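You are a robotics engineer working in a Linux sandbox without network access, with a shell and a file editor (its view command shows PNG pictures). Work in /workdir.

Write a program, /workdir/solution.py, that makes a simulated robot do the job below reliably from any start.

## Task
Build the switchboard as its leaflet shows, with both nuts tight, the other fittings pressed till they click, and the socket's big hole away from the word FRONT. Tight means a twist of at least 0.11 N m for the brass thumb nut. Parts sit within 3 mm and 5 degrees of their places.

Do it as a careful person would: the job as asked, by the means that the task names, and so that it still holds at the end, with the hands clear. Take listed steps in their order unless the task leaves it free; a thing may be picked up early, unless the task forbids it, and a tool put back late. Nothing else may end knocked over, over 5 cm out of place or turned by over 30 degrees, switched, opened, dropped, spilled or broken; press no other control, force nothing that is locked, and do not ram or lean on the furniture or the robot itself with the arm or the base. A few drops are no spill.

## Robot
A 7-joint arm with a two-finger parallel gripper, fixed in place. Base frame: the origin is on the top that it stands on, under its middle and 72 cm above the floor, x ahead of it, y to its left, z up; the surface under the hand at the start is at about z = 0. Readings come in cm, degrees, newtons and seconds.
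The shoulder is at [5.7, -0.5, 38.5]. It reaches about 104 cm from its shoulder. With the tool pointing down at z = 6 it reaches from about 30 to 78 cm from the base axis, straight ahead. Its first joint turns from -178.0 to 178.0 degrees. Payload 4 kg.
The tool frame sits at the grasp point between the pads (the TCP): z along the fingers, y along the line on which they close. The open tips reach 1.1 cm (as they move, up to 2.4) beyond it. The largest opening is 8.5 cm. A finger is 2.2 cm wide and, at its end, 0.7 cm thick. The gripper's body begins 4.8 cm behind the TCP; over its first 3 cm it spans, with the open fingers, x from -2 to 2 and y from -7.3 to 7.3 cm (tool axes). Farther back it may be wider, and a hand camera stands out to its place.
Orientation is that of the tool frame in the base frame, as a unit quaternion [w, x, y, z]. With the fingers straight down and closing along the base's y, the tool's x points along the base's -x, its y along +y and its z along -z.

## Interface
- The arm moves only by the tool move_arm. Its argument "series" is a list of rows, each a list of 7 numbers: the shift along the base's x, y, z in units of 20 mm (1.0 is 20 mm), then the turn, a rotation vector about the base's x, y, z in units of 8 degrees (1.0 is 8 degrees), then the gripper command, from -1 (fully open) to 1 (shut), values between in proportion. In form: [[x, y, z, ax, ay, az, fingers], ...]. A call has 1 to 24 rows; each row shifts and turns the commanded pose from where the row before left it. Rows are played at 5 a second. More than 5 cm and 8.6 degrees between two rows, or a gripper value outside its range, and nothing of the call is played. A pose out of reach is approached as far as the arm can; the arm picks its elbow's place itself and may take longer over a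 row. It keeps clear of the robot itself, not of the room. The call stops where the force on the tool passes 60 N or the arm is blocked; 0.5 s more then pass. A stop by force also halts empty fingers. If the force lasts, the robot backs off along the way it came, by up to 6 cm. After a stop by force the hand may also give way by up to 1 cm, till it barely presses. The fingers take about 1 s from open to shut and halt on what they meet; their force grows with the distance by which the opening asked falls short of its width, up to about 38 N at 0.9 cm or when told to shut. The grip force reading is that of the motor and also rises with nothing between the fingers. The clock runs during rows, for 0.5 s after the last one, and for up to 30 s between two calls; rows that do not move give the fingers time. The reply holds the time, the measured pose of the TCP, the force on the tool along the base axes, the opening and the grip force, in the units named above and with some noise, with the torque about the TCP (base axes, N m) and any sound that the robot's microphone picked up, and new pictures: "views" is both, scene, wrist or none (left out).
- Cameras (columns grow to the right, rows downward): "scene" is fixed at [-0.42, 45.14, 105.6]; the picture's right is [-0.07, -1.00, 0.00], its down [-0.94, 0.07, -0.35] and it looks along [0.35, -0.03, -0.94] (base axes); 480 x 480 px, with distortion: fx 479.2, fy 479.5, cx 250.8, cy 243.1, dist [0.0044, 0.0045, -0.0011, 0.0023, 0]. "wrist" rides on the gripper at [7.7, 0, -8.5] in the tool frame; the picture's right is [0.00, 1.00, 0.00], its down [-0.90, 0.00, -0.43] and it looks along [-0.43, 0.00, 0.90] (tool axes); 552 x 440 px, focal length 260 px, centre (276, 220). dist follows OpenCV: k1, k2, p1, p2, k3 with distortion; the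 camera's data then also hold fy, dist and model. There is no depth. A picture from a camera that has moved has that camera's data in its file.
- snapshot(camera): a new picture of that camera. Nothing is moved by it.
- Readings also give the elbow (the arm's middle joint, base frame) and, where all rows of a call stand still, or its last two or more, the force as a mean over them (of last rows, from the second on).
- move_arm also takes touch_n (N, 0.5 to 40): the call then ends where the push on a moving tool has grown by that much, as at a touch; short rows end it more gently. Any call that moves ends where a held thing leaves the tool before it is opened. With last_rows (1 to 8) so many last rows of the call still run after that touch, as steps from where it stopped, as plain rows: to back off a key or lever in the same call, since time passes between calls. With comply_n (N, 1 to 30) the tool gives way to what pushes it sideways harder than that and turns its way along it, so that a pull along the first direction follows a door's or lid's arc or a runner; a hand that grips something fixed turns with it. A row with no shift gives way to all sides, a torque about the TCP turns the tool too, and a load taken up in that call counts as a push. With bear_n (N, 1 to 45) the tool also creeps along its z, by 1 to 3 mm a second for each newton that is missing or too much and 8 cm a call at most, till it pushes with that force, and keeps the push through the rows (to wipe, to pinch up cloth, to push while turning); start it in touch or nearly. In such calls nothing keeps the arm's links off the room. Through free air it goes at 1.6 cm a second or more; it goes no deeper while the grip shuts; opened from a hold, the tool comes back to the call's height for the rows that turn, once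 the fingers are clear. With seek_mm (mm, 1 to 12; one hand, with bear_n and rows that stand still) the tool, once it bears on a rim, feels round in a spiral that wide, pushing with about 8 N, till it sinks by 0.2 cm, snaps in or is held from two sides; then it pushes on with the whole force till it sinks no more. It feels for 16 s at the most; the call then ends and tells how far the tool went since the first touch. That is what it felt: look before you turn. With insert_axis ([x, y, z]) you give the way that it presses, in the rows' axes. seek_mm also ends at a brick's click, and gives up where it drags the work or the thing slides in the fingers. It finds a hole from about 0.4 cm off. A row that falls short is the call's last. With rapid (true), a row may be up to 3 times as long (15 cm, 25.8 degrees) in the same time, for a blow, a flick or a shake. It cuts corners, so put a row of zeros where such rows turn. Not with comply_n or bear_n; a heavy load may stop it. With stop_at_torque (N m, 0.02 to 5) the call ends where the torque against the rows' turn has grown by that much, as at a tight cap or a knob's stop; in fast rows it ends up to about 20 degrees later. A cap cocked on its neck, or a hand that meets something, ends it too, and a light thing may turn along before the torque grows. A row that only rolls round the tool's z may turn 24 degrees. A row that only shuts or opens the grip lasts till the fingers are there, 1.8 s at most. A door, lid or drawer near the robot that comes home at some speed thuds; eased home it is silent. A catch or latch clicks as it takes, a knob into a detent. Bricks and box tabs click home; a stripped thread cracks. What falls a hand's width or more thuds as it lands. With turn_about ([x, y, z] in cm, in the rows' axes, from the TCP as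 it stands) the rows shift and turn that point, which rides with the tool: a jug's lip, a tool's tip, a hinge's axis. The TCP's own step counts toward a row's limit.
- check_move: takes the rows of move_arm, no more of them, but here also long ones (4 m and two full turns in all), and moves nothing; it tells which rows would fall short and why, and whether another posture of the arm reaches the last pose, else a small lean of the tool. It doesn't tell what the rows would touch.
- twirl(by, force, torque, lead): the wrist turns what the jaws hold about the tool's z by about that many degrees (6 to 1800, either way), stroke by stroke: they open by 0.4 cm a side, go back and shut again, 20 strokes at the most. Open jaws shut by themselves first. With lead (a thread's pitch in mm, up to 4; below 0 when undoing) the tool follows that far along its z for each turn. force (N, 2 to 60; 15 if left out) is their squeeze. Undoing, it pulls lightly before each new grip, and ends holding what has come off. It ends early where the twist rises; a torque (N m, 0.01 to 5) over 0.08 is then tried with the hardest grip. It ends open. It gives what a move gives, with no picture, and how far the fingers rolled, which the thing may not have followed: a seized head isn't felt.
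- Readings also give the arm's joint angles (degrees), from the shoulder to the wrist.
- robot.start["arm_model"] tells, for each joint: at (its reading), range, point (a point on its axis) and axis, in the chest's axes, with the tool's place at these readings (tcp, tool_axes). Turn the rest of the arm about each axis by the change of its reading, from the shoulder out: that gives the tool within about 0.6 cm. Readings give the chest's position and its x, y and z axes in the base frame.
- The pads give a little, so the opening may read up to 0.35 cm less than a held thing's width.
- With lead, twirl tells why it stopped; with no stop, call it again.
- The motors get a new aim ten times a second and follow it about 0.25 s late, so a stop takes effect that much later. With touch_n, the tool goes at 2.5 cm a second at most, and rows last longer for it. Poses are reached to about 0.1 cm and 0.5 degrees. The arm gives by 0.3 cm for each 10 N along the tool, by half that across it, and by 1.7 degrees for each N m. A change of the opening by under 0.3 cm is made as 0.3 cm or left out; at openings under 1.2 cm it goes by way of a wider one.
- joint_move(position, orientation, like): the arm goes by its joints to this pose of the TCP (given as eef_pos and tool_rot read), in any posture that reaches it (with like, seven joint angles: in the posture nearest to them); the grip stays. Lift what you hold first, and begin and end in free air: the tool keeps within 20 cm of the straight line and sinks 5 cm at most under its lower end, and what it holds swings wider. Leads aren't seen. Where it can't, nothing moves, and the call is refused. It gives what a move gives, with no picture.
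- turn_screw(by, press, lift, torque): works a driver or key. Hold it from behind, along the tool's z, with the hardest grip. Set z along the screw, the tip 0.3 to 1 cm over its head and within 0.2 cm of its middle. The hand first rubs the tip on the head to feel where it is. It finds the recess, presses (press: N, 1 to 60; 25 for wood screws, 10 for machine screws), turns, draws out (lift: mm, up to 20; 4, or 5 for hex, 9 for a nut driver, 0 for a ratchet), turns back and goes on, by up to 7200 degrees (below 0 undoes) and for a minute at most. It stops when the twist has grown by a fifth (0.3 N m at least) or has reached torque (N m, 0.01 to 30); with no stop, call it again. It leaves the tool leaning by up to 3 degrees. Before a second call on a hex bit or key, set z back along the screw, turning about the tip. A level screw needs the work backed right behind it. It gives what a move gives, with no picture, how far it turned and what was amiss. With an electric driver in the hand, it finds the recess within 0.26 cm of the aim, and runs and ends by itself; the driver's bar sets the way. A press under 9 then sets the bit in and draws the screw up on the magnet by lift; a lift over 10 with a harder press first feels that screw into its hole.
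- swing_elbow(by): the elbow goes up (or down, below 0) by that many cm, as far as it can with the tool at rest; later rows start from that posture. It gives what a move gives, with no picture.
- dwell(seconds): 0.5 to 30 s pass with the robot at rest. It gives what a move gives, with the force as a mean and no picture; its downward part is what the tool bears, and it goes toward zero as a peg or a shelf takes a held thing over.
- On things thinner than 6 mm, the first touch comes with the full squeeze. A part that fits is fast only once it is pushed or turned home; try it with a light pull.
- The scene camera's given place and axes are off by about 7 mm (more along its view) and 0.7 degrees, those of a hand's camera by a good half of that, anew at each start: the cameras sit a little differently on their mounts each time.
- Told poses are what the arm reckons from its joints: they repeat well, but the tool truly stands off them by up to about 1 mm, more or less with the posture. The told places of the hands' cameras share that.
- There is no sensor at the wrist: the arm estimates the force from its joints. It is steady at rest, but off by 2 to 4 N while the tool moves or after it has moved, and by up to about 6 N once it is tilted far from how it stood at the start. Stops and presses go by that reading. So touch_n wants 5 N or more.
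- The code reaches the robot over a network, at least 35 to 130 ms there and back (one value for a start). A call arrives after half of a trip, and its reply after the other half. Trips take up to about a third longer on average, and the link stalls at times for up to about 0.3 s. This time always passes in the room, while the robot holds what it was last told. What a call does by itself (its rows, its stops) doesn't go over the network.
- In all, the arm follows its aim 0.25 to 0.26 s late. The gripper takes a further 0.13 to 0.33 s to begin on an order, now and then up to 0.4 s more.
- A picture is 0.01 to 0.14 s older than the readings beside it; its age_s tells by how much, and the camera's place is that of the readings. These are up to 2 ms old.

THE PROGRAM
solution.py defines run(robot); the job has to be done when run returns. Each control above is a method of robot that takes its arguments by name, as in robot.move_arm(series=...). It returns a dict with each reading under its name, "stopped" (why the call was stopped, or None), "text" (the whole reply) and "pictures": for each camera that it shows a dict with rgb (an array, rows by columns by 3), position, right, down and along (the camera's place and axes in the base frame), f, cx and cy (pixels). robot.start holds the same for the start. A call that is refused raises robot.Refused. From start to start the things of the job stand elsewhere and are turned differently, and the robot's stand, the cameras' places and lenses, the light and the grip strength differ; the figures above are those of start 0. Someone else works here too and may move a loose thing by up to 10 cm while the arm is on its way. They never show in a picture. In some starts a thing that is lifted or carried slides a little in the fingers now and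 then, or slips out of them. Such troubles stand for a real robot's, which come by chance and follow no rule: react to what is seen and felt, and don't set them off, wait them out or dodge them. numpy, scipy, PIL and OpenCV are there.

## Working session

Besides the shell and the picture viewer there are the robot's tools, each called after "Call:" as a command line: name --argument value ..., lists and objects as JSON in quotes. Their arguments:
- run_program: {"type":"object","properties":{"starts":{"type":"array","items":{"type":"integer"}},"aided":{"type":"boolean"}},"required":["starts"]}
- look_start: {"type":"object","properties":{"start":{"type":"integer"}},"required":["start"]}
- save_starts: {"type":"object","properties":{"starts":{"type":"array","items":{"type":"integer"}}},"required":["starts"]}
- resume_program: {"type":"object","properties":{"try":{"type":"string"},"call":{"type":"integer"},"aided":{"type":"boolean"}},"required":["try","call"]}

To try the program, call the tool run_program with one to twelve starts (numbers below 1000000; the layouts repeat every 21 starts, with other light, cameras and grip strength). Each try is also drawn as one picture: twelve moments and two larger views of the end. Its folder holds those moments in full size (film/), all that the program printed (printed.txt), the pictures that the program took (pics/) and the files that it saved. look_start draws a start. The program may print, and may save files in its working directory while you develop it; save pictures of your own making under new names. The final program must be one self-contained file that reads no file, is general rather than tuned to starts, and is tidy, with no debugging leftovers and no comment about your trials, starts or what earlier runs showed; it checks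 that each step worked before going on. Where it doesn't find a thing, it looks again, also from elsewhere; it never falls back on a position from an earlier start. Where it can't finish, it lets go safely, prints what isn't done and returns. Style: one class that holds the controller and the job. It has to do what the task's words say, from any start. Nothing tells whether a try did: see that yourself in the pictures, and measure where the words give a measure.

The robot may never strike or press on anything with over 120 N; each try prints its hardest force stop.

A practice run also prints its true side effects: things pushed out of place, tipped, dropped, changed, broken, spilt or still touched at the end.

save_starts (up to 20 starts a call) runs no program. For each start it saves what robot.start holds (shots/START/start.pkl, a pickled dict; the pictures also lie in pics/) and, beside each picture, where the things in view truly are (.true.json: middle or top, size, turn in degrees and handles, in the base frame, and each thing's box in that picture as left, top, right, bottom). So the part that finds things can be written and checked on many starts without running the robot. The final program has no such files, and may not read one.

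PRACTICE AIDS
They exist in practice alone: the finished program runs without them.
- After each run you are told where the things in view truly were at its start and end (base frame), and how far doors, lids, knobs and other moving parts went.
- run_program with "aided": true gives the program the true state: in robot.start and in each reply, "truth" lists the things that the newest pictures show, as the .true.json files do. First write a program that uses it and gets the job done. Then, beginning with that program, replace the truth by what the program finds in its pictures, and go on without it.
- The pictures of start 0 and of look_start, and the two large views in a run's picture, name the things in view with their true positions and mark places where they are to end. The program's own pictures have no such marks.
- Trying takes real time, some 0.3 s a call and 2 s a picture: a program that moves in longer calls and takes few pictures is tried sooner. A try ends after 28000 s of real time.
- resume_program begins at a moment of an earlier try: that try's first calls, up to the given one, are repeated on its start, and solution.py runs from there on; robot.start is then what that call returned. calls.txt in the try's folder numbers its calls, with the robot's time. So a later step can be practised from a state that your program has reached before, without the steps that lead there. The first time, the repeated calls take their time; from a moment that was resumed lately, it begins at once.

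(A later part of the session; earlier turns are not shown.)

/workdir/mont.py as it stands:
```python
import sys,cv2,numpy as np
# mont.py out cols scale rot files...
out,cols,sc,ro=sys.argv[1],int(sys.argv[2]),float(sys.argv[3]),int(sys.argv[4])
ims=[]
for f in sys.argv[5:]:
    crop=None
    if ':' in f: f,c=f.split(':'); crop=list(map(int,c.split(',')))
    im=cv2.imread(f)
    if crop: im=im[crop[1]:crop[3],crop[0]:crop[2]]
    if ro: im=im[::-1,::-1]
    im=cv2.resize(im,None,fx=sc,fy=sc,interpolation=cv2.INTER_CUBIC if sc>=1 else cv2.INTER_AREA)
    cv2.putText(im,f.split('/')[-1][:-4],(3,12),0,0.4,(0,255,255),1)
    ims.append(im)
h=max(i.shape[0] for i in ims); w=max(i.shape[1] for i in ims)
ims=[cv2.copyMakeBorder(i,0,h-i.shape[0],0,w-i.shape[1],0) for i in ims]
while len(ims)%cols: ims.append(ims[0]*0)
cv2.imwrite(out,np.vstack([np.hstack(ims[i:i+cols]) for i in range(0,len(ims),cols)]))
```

```bash
cd /workdir; mkdir -p d0; python3 -c "
import pickle,cv2
L=pickle.load(open('runs/005_start0/log.pkl','rb'))
for i,(t,o) in enumerate(L):
    for c,p in o['pictures'].items(): cv2.imwrite(f'd0/{i:02d}{t}{c[0]}.png',p['rgb'][...,::-1])
print({k:v for k,v in L[0][1]['pictures']['wrist'].items() if k!='rgb'})
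print(L[0][1]['truth'][:2])
print(L[0][1]['eef_pos'],L[0][1]['tool_rot'])
"; ls d0; head -50 runs/005_start0/printed.txt | cut -c1-160; python3 mont.py v/a.png 3 1 0 d0/0[0-9]*.png d0/1[01]*.png
```

```text
{'position': array([23.9 , 35.51, 20.48]), 'right': array([-5.e-04,  1.e+00,  0.e+00]), 'down': array([9.023e-01, 6.000e-04, 4.311e-01]), 'along': array([ 4.311e-01,  3.000e-04, -9.023e-01]), 'f': 259.5, 'cx': 276.0, 'cy': 220.0, 'age_s': 0.082}
[{'name': 'switchboard base', 'centre': [29.6, 35.3, 3.7], 'size': [32.0, 8.4, 7.4], 'yaw': -88.0, 'tilt': 0, 'foot_top_z': [0.0, 7.4]}, {'name': 'grid frame', 'centre': [20.1, 32.2, 0.4], 'size': [28.0, 5.5, 0.8], 'yaw': -90.0, 'tilt': 0, 'foot_top_z': [0.0, 0.8]}]
[31.59, 35.38, 12.06] [0.0, 0.0, 1.0, 0.0]
00basew.png
01basew.png
02basew.png
03basew.png
04studLw.png
05studLw.png
06studLw.png
07studRw.png
08studRw.png
09studRw.png
10gridw.png
11gridw.png
12gridw.png
13knobw.png
14knobw.png
15knobw.png
16regw.png
17regw.png
18regw.png
19rockw.png
20rockw.png
21rockw.png
22rockw.png
23rockw.png
24termw.png
25termw.png
26termw.png
27sockw.png
28sockw.png
29sockw.png
30nutw.png
31nutw.png
32nutw.png
33chgw.png
34chgw.png
35chgw.png
36coverw.png
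37leafw.png
38leafw.png
39leafw.png
40standw.png
41standw.png
42redw.png
43redw.png
44redw.png
45fings.png
45fingw.png
46fings.png
46fingw.png
47fings.png
47fingw.png
48fings.png
48fingw.png
49fings.png
49fingw.png
go [40  5 36] -> [39.95  4.97 36.02] err [-0.05 -0.03  0.02] 0.47 F [0.8, -0.4, 2.3] w 8.53 [-48.6, 24.0, -77.4, 105.7, 25.3, 70.4, 143.4] None
go [33 35 30] -> [33.16 34.92 30.06] err [ 0.16 -0.08  0.06] 0.36 F [-0.6, 0.6, 1.2] w 8.53 [16.2, 36.1, -57.7, 95.1, 32.7, 67.3, 98.0] None
go [33.16 34.92 22.  ] -> [33.13 34.94 21.95] err [-0.03  0.02 -0.05] 0.11 F [-1.3, -0.9, 2.7] w 8.53 [19.6, 42.1, -51.9, 101.6, 39.4, 56.3, 92.5] None
go [31.6 35.3 22. ] -> [31.52 35.36 21.96] err [-0.08  0.06 -0.04] 0.0 F [-0.3, 0.9, 2.0] w 8.53 [21.2, 41.4, -51.9, 102.9, 39.2, 55.6, 90.3] None
go [31.6 35.3 12. ] -> [31.59 35.38 12.06] err [-0.01  0.08  0.06] 0.0 F [1.4, 0.5, 2.6] w 8.53 [26.9, 50.3, -42.3, 107.2, 49.5, 43.0, 82.3] None
go [30.6  33.57 12.  ] -> [30.71 33.53 11.94] err [ 0.11 -0.04 -0.06] 0.16 F [0.7, 0.7, 3.1] w 8.53 [35.0, 43.7, -26.9, 111.6, 35.1, 32.8, 34.3] None
go [28.6  33.57 12.  ] -> [28.61 33.49 12.02] err [ 0.01 -0.08  0.02] 0.19 F [0.3, 0.5, 2.0] w 8.53 [47.7, 39.9, -11.2, 114.4, 15.4, 27.1, -10.2] None
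go [27.6 35.3 12. ] -> [27.59 35.33 12.06] err [-0.01  0.03  0.06] 0.5 F [0.5, 1.5, 2.9] w 8.53 [61.1, 39.6, 4.2, 112.8, -6.4, 27.8, -51.9] None
go [27.2 47.5 10. ] -> [27.26 47.43 10.03] err [ 0.06 -0.07  0.03] 0.4 F [-0.4, 0.6, 2.9] w 8.53 [68.9, 50.1, 5.1, 91.1, -5.7, 39.2, -61.5] None
go [29.2 45.5 10. ] -> [29.21 45.46  9.96] err [ 0.01 -0.04 -0.04] 0.23 F [-0.3, -0.2, 2.7] w 8.53 [51.5, 51.4, -18.5, 92.6, 22.5, 39.8, 8.9] None
go [31.2 47.5 10. ] -> [31.19 47.56 10.03] err [-0.01  0.06  0.03] 0.36 F [-1.3, 1.1, 1.2] w 8.53 [40.1, 59.5, -40.2, 86.2, 45.4, 51.2, 84.6] None
go [32. 23. 10.] -> [31.9  23.17  9.94] err [-0.1   0.17 -0.06] 0.2 F [-0.7, -0.6, 3.7] w 8.53 [18.0, 44.8, -33.5, 124.8, 57.9, 27.5, 82.3] None
go [30. 21. 10.] -> [30.01 20.95 10.08] err [ 0.01 -0.05  0.08] 0.2 F [0.8, 1.7, 2.6] w 8.53 [32.9, 38.3, -10.6, 130.7, 29.3, 13.2, 19.8] None
go [28. 23. 10.] -> [27.98 23.02  9.89] err [-0.02  0.02 -0.11] 0.43 F [-0.8, -1.0, 0.2] w 8.53 [49.4, 37.7, 4.3, 131.6, -13.7, 10.7, -32.6] None
go [18.1 32.2 10. ] -> [18.2  32.08 10.08] err [ 0.1  -0.12  0.08] 0.41 F [-0.5, 0.9, 3.0] w 8.53 [75.6, 38.7, 9.2, 126.4, -20.5, 16.7, -48.7] None
go [20.1 30.2 10. ] -> [19.96 30.27 10.  ] err [-0.14  0.07  0.  ] 0.08 F [-0.4, -0.2, 2.4] w 8.53 [59.2, 38.7, -7.9, 128.1, 20.2, 14.4, 5.1] None
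go [22.1 32.2 10. ] -> [22.18 32.17  9.99] err [ 0.08 -0.03 -0.01] 0.16 F [-0.2, 0.1, 1.6] w 8.53 [40.9, 44.7, -31.3, 122.4, 52.4, 27.4, 66.6] None
go [14.2 35.5  4. ] -> [14.16 35.43  3.96] err [-0.04 -0.07 -0.04] 0.26 F [1.0, -0.2, 2.7] w 8.53 [63.5, 51.4, -18.6, 121.8, 60.2, 16.8, 45.4] None
go [12.2 33.5  4. ] -> [12.28 33.56  3.97] err [ 0.08  0.06 -0.03] 0.2 F [0.2, 0.0, 2.2] w 8.53 [77.3, 48.8, -2.5, 126.5, 20.5, 5.2, -9.3] None
go [10.2 35.5  4. ] -> [10.24 35.54  3.99] err [ 0.04  0.04 -0.01] 0.16 F [-1.3, 0.4, 3.2] w 8.53 [86.4, 48.9, 4.8, 123.7, -26.0, 8.4, -57.5] None
go [10.24 35.54 12.  ] -> [10.22 35.49 12.04] err [-0.02 -0.05  0.04] 0.26 F [0.6, -0.4, 1.6] w 8.53 [92.9, 36.4, 13.7, 124.0, -22.7, 21.9, -60.5] None
go [10.4 49.5 12. ] -> [10.33 49.47 11.88] err [-0.07 -0.03 -0.12] 0.82 F [-1.3, 0.0, 0.8] w 8.53 [96.6, 47.2, 18.3, 95.8, -19.8, 40.7, -68.4] None
go [10.4 49.5  7. ] -> [10.45 49.51  7.1 ] err [0.05 0.01 0.1 ] 0.47 F [0.1, 0.2, 4.1] w 8.53 [93.9, 52.0, 15.0, 96.9, -22.1, 33.9, -65.8] None
go [12.4 47.5  7. ] -> [12.39 47.41  6.92] err [-0.01 -0.09 -0.08] 0.34 F [0.5, 0.5, 1.6] w 8.53 [77.7, 50.8, -6.9, 100.1, 10.9, 29.7, -1.9] None
go [14.4 49.5  7. ] -> [14.49 49.51  7.07] err [0.09 0.01 0.07] 0.43 F [-1.5, 0.1, 1.2] w 8.53 [62.2, 56.7, -30.0, 94.6, 40.8, 39.8, 67.1] None
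go [14.49 49.51 12.  ] -> [14.43 49.49 11.97] err [-0.06 -0.02 -0.03] 0.34 F [-0.5, 1.3, 2.5] w 8.53 [60.3, 51.9, -33.3, 94.2, 37.6, 45.2, 69.2] None
go [23.33 57.6  12.  ] -> [23.34 57.67 12.02] err [0.01 0.07 0.02] 0.37 F [-0.6, 0.0, 2.9] w 8.53 [54.8, 64.0, -41.5, 68.8, 42.5, 62.4, 110.9] None
go [23.33 57.6   5.  ] -> [23.32 57.56  4.99] err [-0.01 -0.04 -0.01] 0.17 F [1.0, 1.9, 2.3] w 8.53 [55.5, 69.7, -38.7, 70.0, 45.4, 55.3, 109.1] None
go [23.33 55.6   5.  ] -> [23.35 55.53  4.98] err [ 0.02 -0.07 -0.02] 0.12 F [0.7, 0.3, 2.2] w 8.53 [59.6, 64.4, -25.6, 75.3, 31.9, 47.6, 55.8] None
go [21.6 54.6  5. ] -> [21.62 54.62  5.08] err [0.02 0.02 0.08] 0.49 F [-0.5, 0.3, 3.8] w 8.53 [68.1, 60.5, -11.1, 79.0, 14.9, 42.1, 4.8] None
go [19.87 55.6   5.  ] -> [19.82 55.6   4.99] err [-0.05  0.   -0.01] 0.31 F [0.6, 0.3, 1.3] w 8.53 [77.6, 59.9, 3.2, 78.8, -4.2, 41.2, -42.7] None
go [19.87 57.6   5.  ] -> [19.9  57.55  4.9 ] err [ 0.03 -0.05 -0.1 ] 0.12 F [-1.3, 0.0, 2.6] w 8.53 [85.3, 62.8, 17.8, 73.8, -22.0, 46.8, -91.4] None
go [25.1 70.2  5. ] -> [25.14 70.23  5.03] err [0.04 0.03 0.03] 0.34 F [-2.3, 0.6, 1.5] w 8.53 [76.4, 85.2, 14.3, 15.7, -14.3, 79.7, -72.4] None
go [27.1 68.2  5. ] -> [27.08 68.18  4.99] err [-0.02 -0.02 -0.01] 0.49 F [-0.8, 1.2, 1.5] w 8.53 [73.3, 80.5, 3.6, 27.0, -4.0, 72.9, 18.2] None
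go [29.1 70.2  5. ] -> [28.99 70.02  5.03] err [-0.11 -0.18  0.03] 0.57 F [-1.1, 0.1, 2.3] w 8.53 [71.8, 91.0, -0.5, 2.2, 0.7, 86.3, 108.2] None
go [28.99 70.02 12.  ] -> [28.97 70.03 11.99] err [-0.02  0.01 -0.01] 0.11 F [-0.9, 0.4, 0.1] w 8.53 [72.0, 85.8, 12.9, 1.1, -12.7, 92.5, 108.3] None
go [25.9 79.8 12. ] -> [29.   70.01 11.95] err [ 3.1  -9.79 -0.05] 0.58 F [-0.3, 1.2, 1.6] w 8.53 [71.8, 85.8, 12.8, 1.1, -12.8, 92.5, 108.4] None
go [25.9 79.8  6. ] -> [28.88 70.19 11.77] err [ 2.98 -9.61  5.77] 0.83 F [-1.6, 2.3, 1.5] w 8.53 [72.0, 86.0, 12.8, 1.1, -12.9, 92.1, 108.3] None
go [23.9 77.8  6. ] -> [28.37 70.59 11.33] err [ 4.47 -7.21  5.33] 82.67 F [0.4, 0.4, 1.1] w 8.53 [72.7, 85.9, 15.4, 2.0, -15.1, 90.9, 100.4] None
go [21.9 79.8  6. ] -> [27.86 71.04 10.96] err [ 5.96 -8.76  4.96] 160.78 F [2.0, 0.8, 1.6] w 8.53 [73.3, 86.2, 21.9, 1.9, -21.7, 90.4, 88.2] None
go [27.86 71.04 12.  ] -> [27.9  71.02 11.98] err [ 0.04 -0.02 -0.02] 0.16 F [-0.5, 0.0, 1.3] w 8.53 [73.0, 85.7, 21.8, 1.1, -21.7, 91.5, 88.2] None
go [34.  64.8 12. ] -> [33.94 64.72 12.02] err [-0.06 -0.08  0.02] 0.26 F [0.6, 0.2, 2.0] w 8.53 [74.8, 73.7, 34.4, 34.0, -33.7, 77.6, -56.0] None
go [34.  64.8  5. ] -> [34.   64.82  4.95] err [ 0.    0.02 -0.05] 0.38 F [0.0, 0.1, 1.5] w 8.53 [74.1, 79.9, 32.9, 32.5, -34.0, 73.1, -56.3] None
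go [36.  62.8  5. ] -> [36.09 62.71  4.92] err [ 0.09 -0.09 -0.08] 0.36 F [0.4, 1.6, 0.6] w 8.53 [69.7, 76.5, 19.9, 38.1, -21.2, 67.7, 33.3] None
go [38.  64.8  5. ] -> [38.02 64.78  5.04] err [ 0.02 -0.02  0.04] 0.28 F [-2.4, -0.2, 2.5] w 8.53 [65.0, 82.7, 8.7, 21.7, -8.8, 75.8, 118.4] None
go [41.43 60.4   6.  ] -> [41.35 60.4   5.99] err [-0.08  0.   -0.01] 0.19 F [-0.9, 0.3, 1.8] w 8.53 [60.6, 75.9, 3.7, 36.0, -3.6, 68.1, 151.5] None
go [41.43 58.4   6.  ] -> [41.46 58.47  6.09] err [0.03 0.07 0.09] 0.25 F [0.5, -0.1, 2.7] w 8.53 [63.0, 72.6, 13.7, 44.4, -14.7, 64.0, 97.8] None
go [39.7 57.4  6. ] -> [39.77 57.38  5.96] err [ 0.07 -0.02 -0.04] 0.28 F [-0.5, 0.2, 1.9] w 8.53 [68.2, 71.0, 24.5, 51.5, -26.6, 61.9, 43.4] None
go [39.77 57.38 16.  ] -> [39.68 57.38 16.05] err [-0.09  0.    0.05] 0.2 F [-1.6, -0.6, 0.7] w 8.53 [68.7, 63.1, 26.4, 49.8, -25.0, 71.4, 42.4] None
go [38.  31.5 16. ] -> [38.04 31.44 16.03] err [ 0.04 -0.06  0.03] 0.32 F [2.7, 0.6, 0.6] w 8.53 [46.9, 37.4, 3.7, 105.0, -3.4, 37.6, 138.9] None
```

View /workdir/v/a.png

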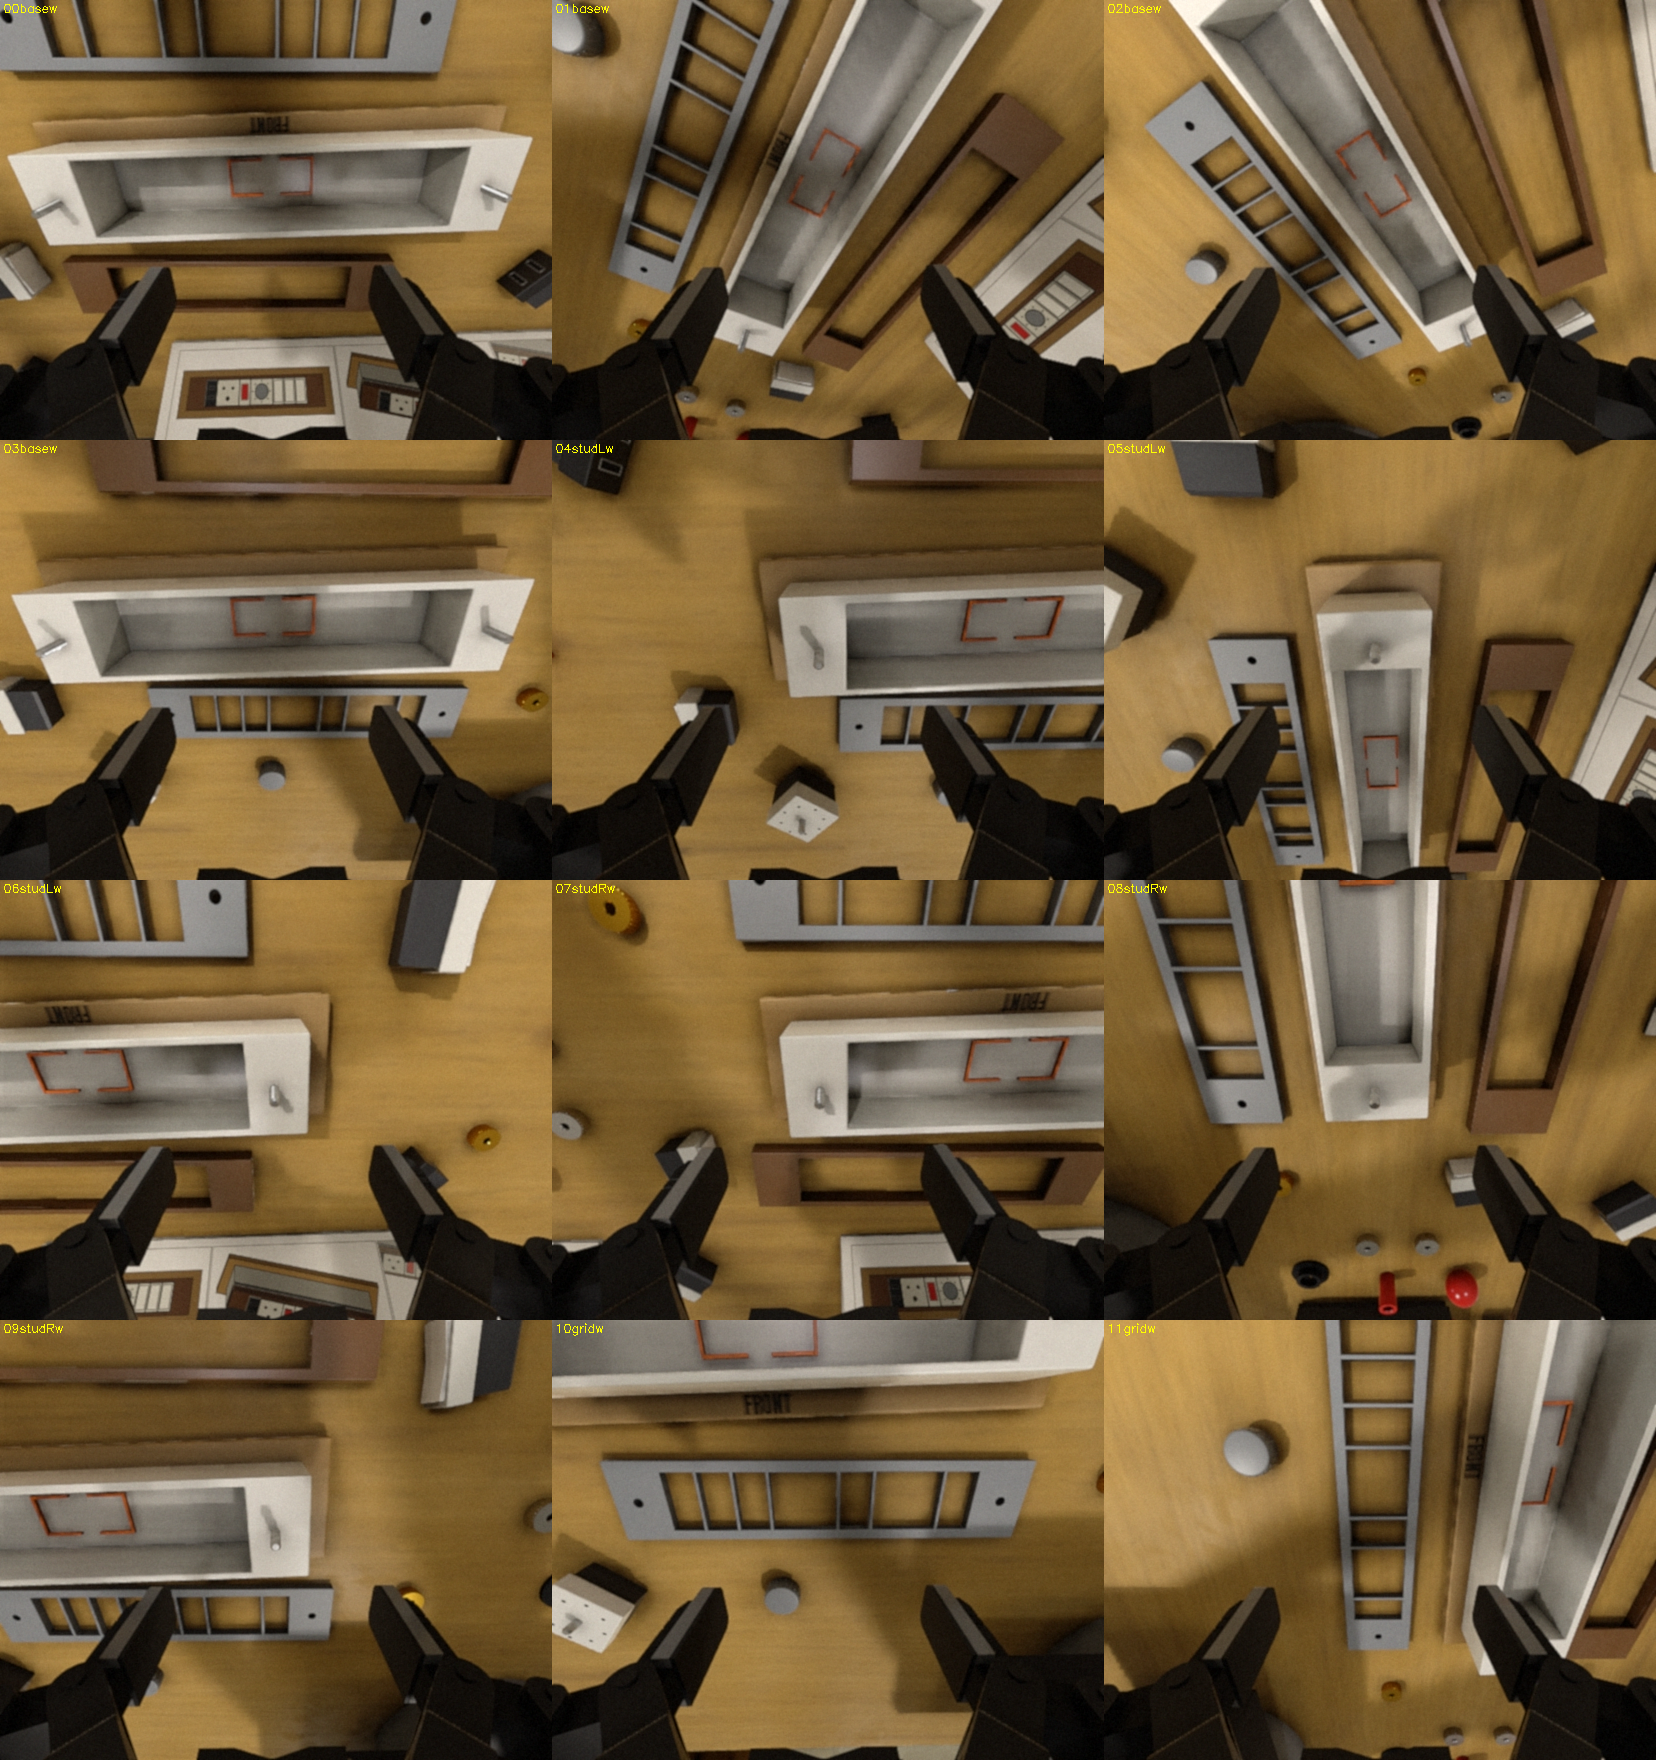

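```bash
cd /workdir; C=176,70,376,270; python3 mont.py v/a.png 4 2 0 d0/1[3-9]*.png:$C d0/2[0-6]*.png:$C  d0/3[0-5]*.png:$C d0/4[2-4]*.png:$C; python3 mont.py v/b.png 2 1.5 1 d0/38* d0/39* d0/40* d0/41*
```

```text
[ WARN:0@0.017] global loadsave.cpp:275 findDecoder imread_('d0/1[3-9]*.png'): can't open/read file: check file path/integrity
Traceback (most recent call last):
  File "/workdir/mont.py", line 9, in <module>
    if crop: im=im[crop[1]:crop[3],crop[0]:crop[2]]
                ~~^^^^^^^^^^^^^^^^^^^^^^^^^^^^^^^^^
TypeError: 'NoneType' object is not subscriptable
```

View /workdir/v/a.png

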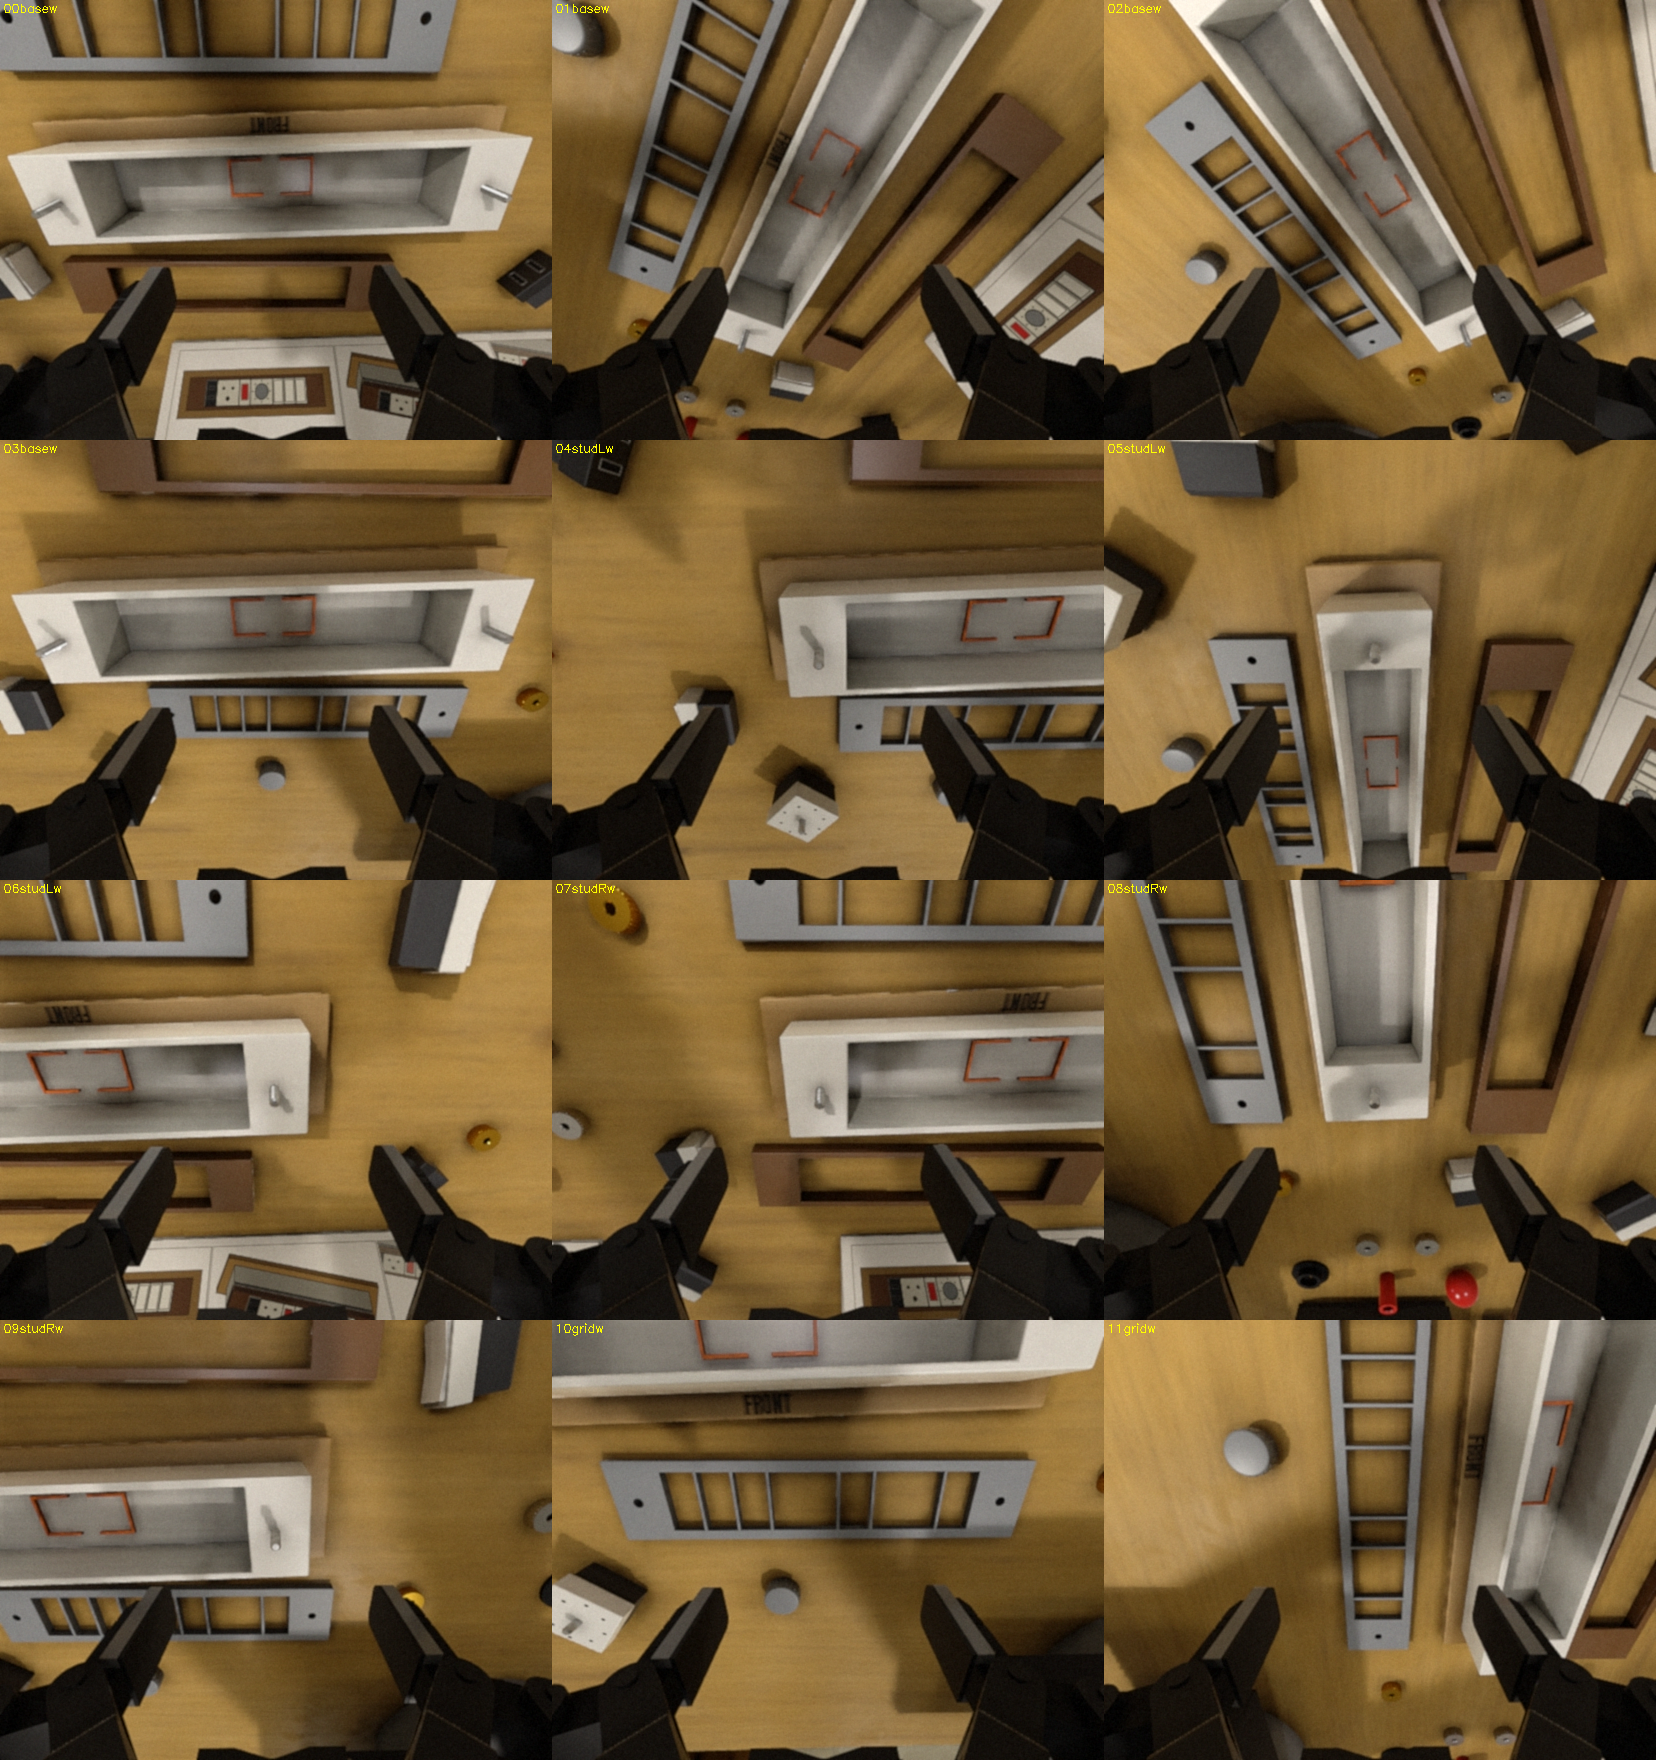

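View /workdir/v/b.png

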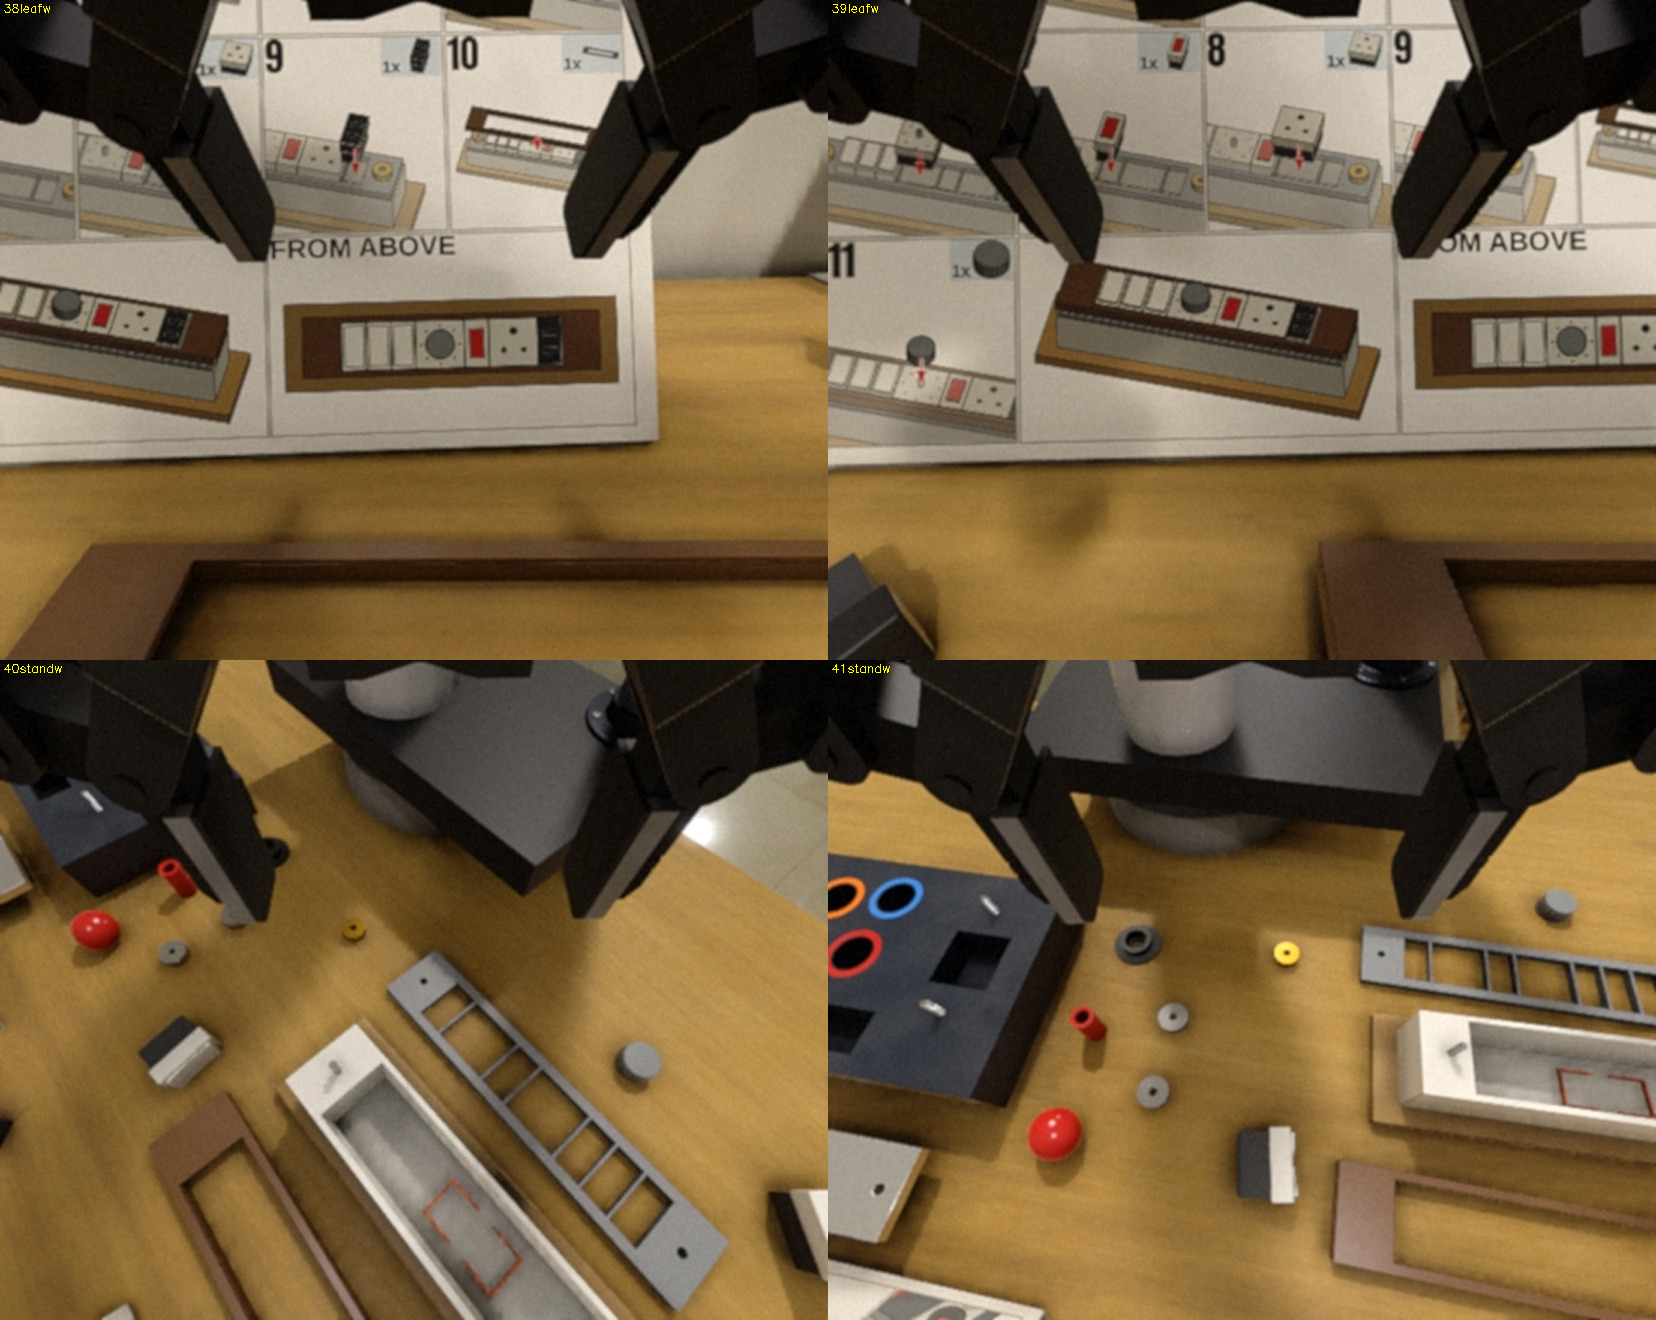

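```bash
cd /workdir; python3 - <<'E'
import re
s=open('mont.py').read()
s=s.replace("for f in sys.argv[5:]:\n","import glob\nfs=[]\nfor f in sys.argv[5:]:\n    a,_,c=f.partition(':'); fs+=[g+_+c for g in sorted(glob.glob(a))]\nfor f in fs:\n")
open('mont.py','w').write(s)
E
C=206,100,346,240; python3 mont.py v/a.png 5 2.2 0 "d0/1[3-9]*.png:$C" "d0/2[0-6]*.png:$C"  "d0/3[0-5]*.png:$C" "d0/4[2-4]*.png:$C"
```

```text
(no output)
```

View /workdir/v/a.png

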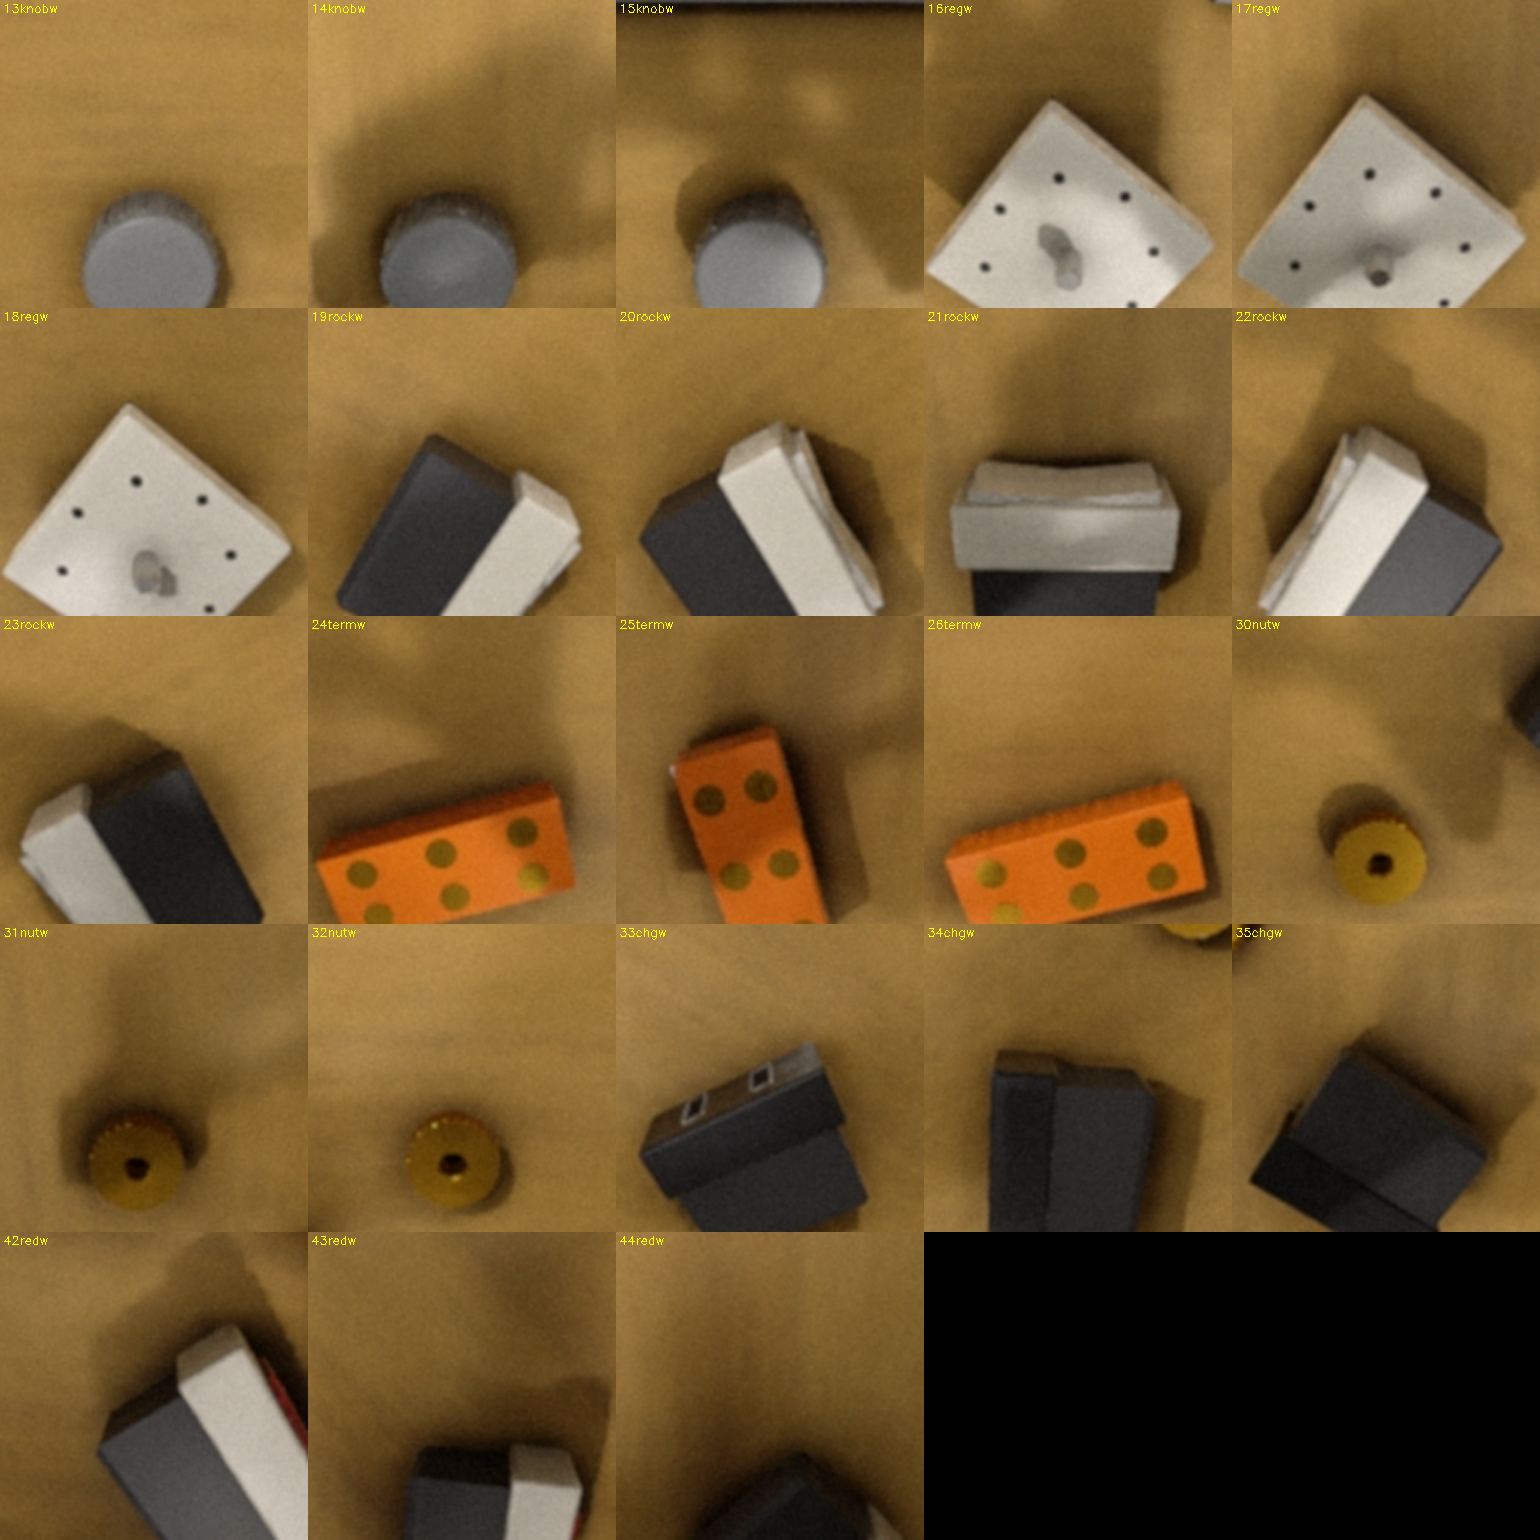

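```bash
cd /workdir; cat > meas.py <<'E'
import numpy as np,cv2,pickle
from scipy.spatial.transform import Rotation as Rot
from scipy.optimize import least_squares
np.set_printoptions(precision=3,suppress=True,linewidth=160)
def rz(d): return Rot.from_euler('z',d,degrees=True).as_matrix()
class V:
    def __init__(s,p):
        s.rgb=p['rgb']; s.im=p['rgb'].astype(np.float32); s.c0=np.array(p['position']); 
        U,_,W=np.linalg.svd(np.array([p['right'],p['down'],p['along']]).T); s.R0=U@W; s.f0=p['f']; s.cc=np.array([p['cx'],p['cy']]); s.set(np.zeros(6))
    def set(s,d):
        s.c=s.c0+s.R0@d[:3]; s.R=s.R0@Rot.from_rotvec(np.radians(d[3:6])).as_matrix(); s.f=s.f0*(1+(d[6] if len(d)>6 else 0)/100); s.k=d[7]/100 if len(d)>7 else 0
    def pr(s,P):
        q=(P-s.c)@s.R; u=q[...,:2]/np.maximum(q[...,2:],.1); return u*(1+s.k*(u**2).sum(-1,keepdims=True))*s.f+s.cc-0.5
def ortho(v,O,X,Y,w,h,ppc):
    a,b=np.meshgrid((np.arange(int(w*ppc))+.5)/ppc-w/2,h/2-(np.arange(int(h*ppc))+.5)/ppc)
    u=v.pr(np.array(O)+a[...,None]*X+b[...,None]*Y).astype(np.float32)
    return cv2.remap(v.rgb,u[...,0],u[...,1],cv2.INTER_CUBIC)
def ticks(im,w,h,ppc):
    im=im.copy()
    for x in range(-int(w/2),int(w/2)+1):
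        u=int(round((x+w/2)*ppc)); cv2.line(im,(u,0),(u,8),(0,255,255),1); cv2.putText(im,str(x),(u+2,18),0,.35,(0,255,255))
    for y in range(-int(h/2),int(h/2)+1):
        u=int(round((h/2-y)*ppc)); cv2.line(im,(0,u),(8,u),(0,255,255),1); cv2.putText(im,str(y),(10,u+4),0,.35,(0,255,255))
    return im
def seg(a,b,step=1.0,trim=.15):
    a,b=np.array(a,float),np.array(b,float); L=np.linalg.norm(b-a); return a,b
def search(v,A,B,r,sig):
    a,b=v.pr(A),v.pr(B); t=b-a; L=np.linalg.norm(t,axis=1)+1e-9; n=np.c_[-t[:,1],t[:,0]]/L[:,None]
    s=np.arange(-r-1,r+1.01,.5); al=np.linspace(0,1,7)
    P=(a[:,None,None]+al[None,:,None,None]*t[:,None,None]+s[None,None,:,None]*n[:,None,None]).astype(np.float32)
    pf=cv2.remap(v.im,P[...,0].reshape(-1,len(s)),P[...,1].reshape(-1,len(s)),cv2.INTER_CUBIC).reshape(len(A),7,len(s),3).mean(1)
    g=np.linalg.norm(pf[:,2:]-pf[:,:-2],axis=2); s=s[1:-1]
    pk=np.zeros_like(g); m=(g[:,1:-1]>=g[:,:-2])&(g[:,1:-1]>g[:,2:]); pk[:,1:-1]=m*np.sqrt(g[:,1:-1])*np.exp(-s[1:-1]**2/2/sig**2)
    k=np.clip(pk.argmax(1),1,len(s)-2); i=np.arange(len(A)); g0,g1,g2=g[i,k-1],g[i,k],g[i,k+1]
    off=s[k]+.25*(g0-g2)/np.minimum(g0-2*g1+g2,-1e-6); mid=v.pr((A+B)/2)
    ok=(pk.max(1)>0)&(g1>6)&(mid[:,0]>8)&(mid[:,0]<544)&(mid[:,1]>8)&(mid[:,1]<432)&(L>2)&~((mid[:,1]>258)&(np.abs(mid[:,0]-276)>85))&(mid[:,1]<415)
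    return mid+off[:,None]*n,n,np.minimum(g1/25,1)*ok
def pieces(lines,ns):
    A=[];B=[]
    for (a,b),n in zip(lines,ns):
        a,b=np.array(a,float),np.array(b,float); t=np.linspace(.08,.92,n+1) if n>1 else np.array([.2,.8])
        A+=list(a+(b-a)*t[:-1,None]); B+=list(a+(b-a)*t[1:,None])
    return np.array(A),np.array(B)
def rect(x0,x1,y0,y1,z): return [((x0,y0,z),(x1,y0,z)),((x1,y0,z),(x1,y1,z)),((x1,y1,z),(x0,y1,z)),((x0,y1,z),(x0,y0,z))]
def circ(x,y,z,r,n=10):
    out=[]
    for a in np.arange(n)*2*np.pi/n:
        c=np.array([x+r*np.cos(a),y+r*np.sin(a),z]); t=np.array([-np.sin(a),np.cos(a),0])*r*.3; out.append((c-t,c+t))
    return out
def fit(views,model,p0,free,cal=None,freecal=False,rs=(8,5,3,2,2),draw=None):
    p=dict(p0); cal=np.zeros(6) if cal is None else np.array(cal,float)
    ns=[max(1,int(np.linalg.norm(np.subtract(a,b))/1.2)) for a,b in model(p)[0]]
    def world(p):
        lines,R,t=model(p); A,B=pieces(lines,ns); return A@R.T+t,B@R.T+t
    for r in rs:
        for v in views: v.set(cal)
        A,B=world(p); M=[search(v,A,B,r,r*.7) for v in views]
        def res(x):
            q=dict(p); q.update(zip(free,x)); A,B=world(q); o=[]
            for v,(m,n,w) in zip(views,M):
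                if freecal: v.set(x[len(free):])
                o.append((((v.pr((A+B)/2)-m)*n).sum(1)*w)[w>0])
            return np.concatenate(o)
        x0=np.r_[[p[k] for k in free],cal if freecal else []]
        s=least_squares(res,x0,loss='cauchy',f_scale=max(.3,r/6)); p.update(zip(free,s.x))
        if freecal: cal=s.x[len(free):]
    for v in views: v.set(cal)
    e=res(s.x); print('n',len(e),'med',np.median(np.abs(e)).round(3),{k:round(float(p[k]),3) for k in free},'cal',cal if freecal else '')
    return p,cal
L=pickle.load(open('runs/005_start0/log.pkl','rb')); VS=[V(o['pictures']['wrist']) for t,o in L]
E
cat > m1.py <<'E'
from meas import *
def grid(p): return rect(-p['L']/2,p['L']/2,-p['W']/2,p['W']/2,p['h']),rz(p['yaw']),np.array([p['x'],p['y'],0])
p,cal=fit([VS[i] for i in (10,11,12,1,2,0,3,40,41)],grid,dict(x=20.1,y=32.2,yaw=-90,L=28,W=5.5,h=.8),['x','y','yaw'],freecal=True,rs=(12,8,5,3,2,2))
for v in VS: v.set(cal)
np.save('cal0.npy',cal)
R=rz(p['yaw']); ims=[ticks(ortho(VS[12],[p['x'],p['y'],.8],R[:,0],R[:,1],32,7,50),32,7,50)]
R=rz(-88)
ims+=[ticks(ortho(VS[0],[29.6,35.3,5.4],R[:,0],R[:,1],32,7,50),32,7,50),ticks(ortho(VS[3],[29.6,35.3,5.4],R[:,0],R[:,1],32,7,50),32,7,50),ticks(ortho(VS[0],[29.6,35.3,1.2],R[:,0],R[:,1],32,10,50),32,10,50)]
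R=rz(-90); ims+=[ticks(ortho(VS[36],[40.1,31.5,1.3],R[:,0],R[:,1],32,7,50),32,7,50)]
cv2.imwrite('v/a.png',np.vstack(ims)[...,::-1])
E
python3 m1.py
```

```text
n 403 med 0.191 {'x': 20.091, 'y': 32.368, 'yaw': -90.084} cal [ 0.095  0.124  0.67  -0.101  0.524  0.273]
```

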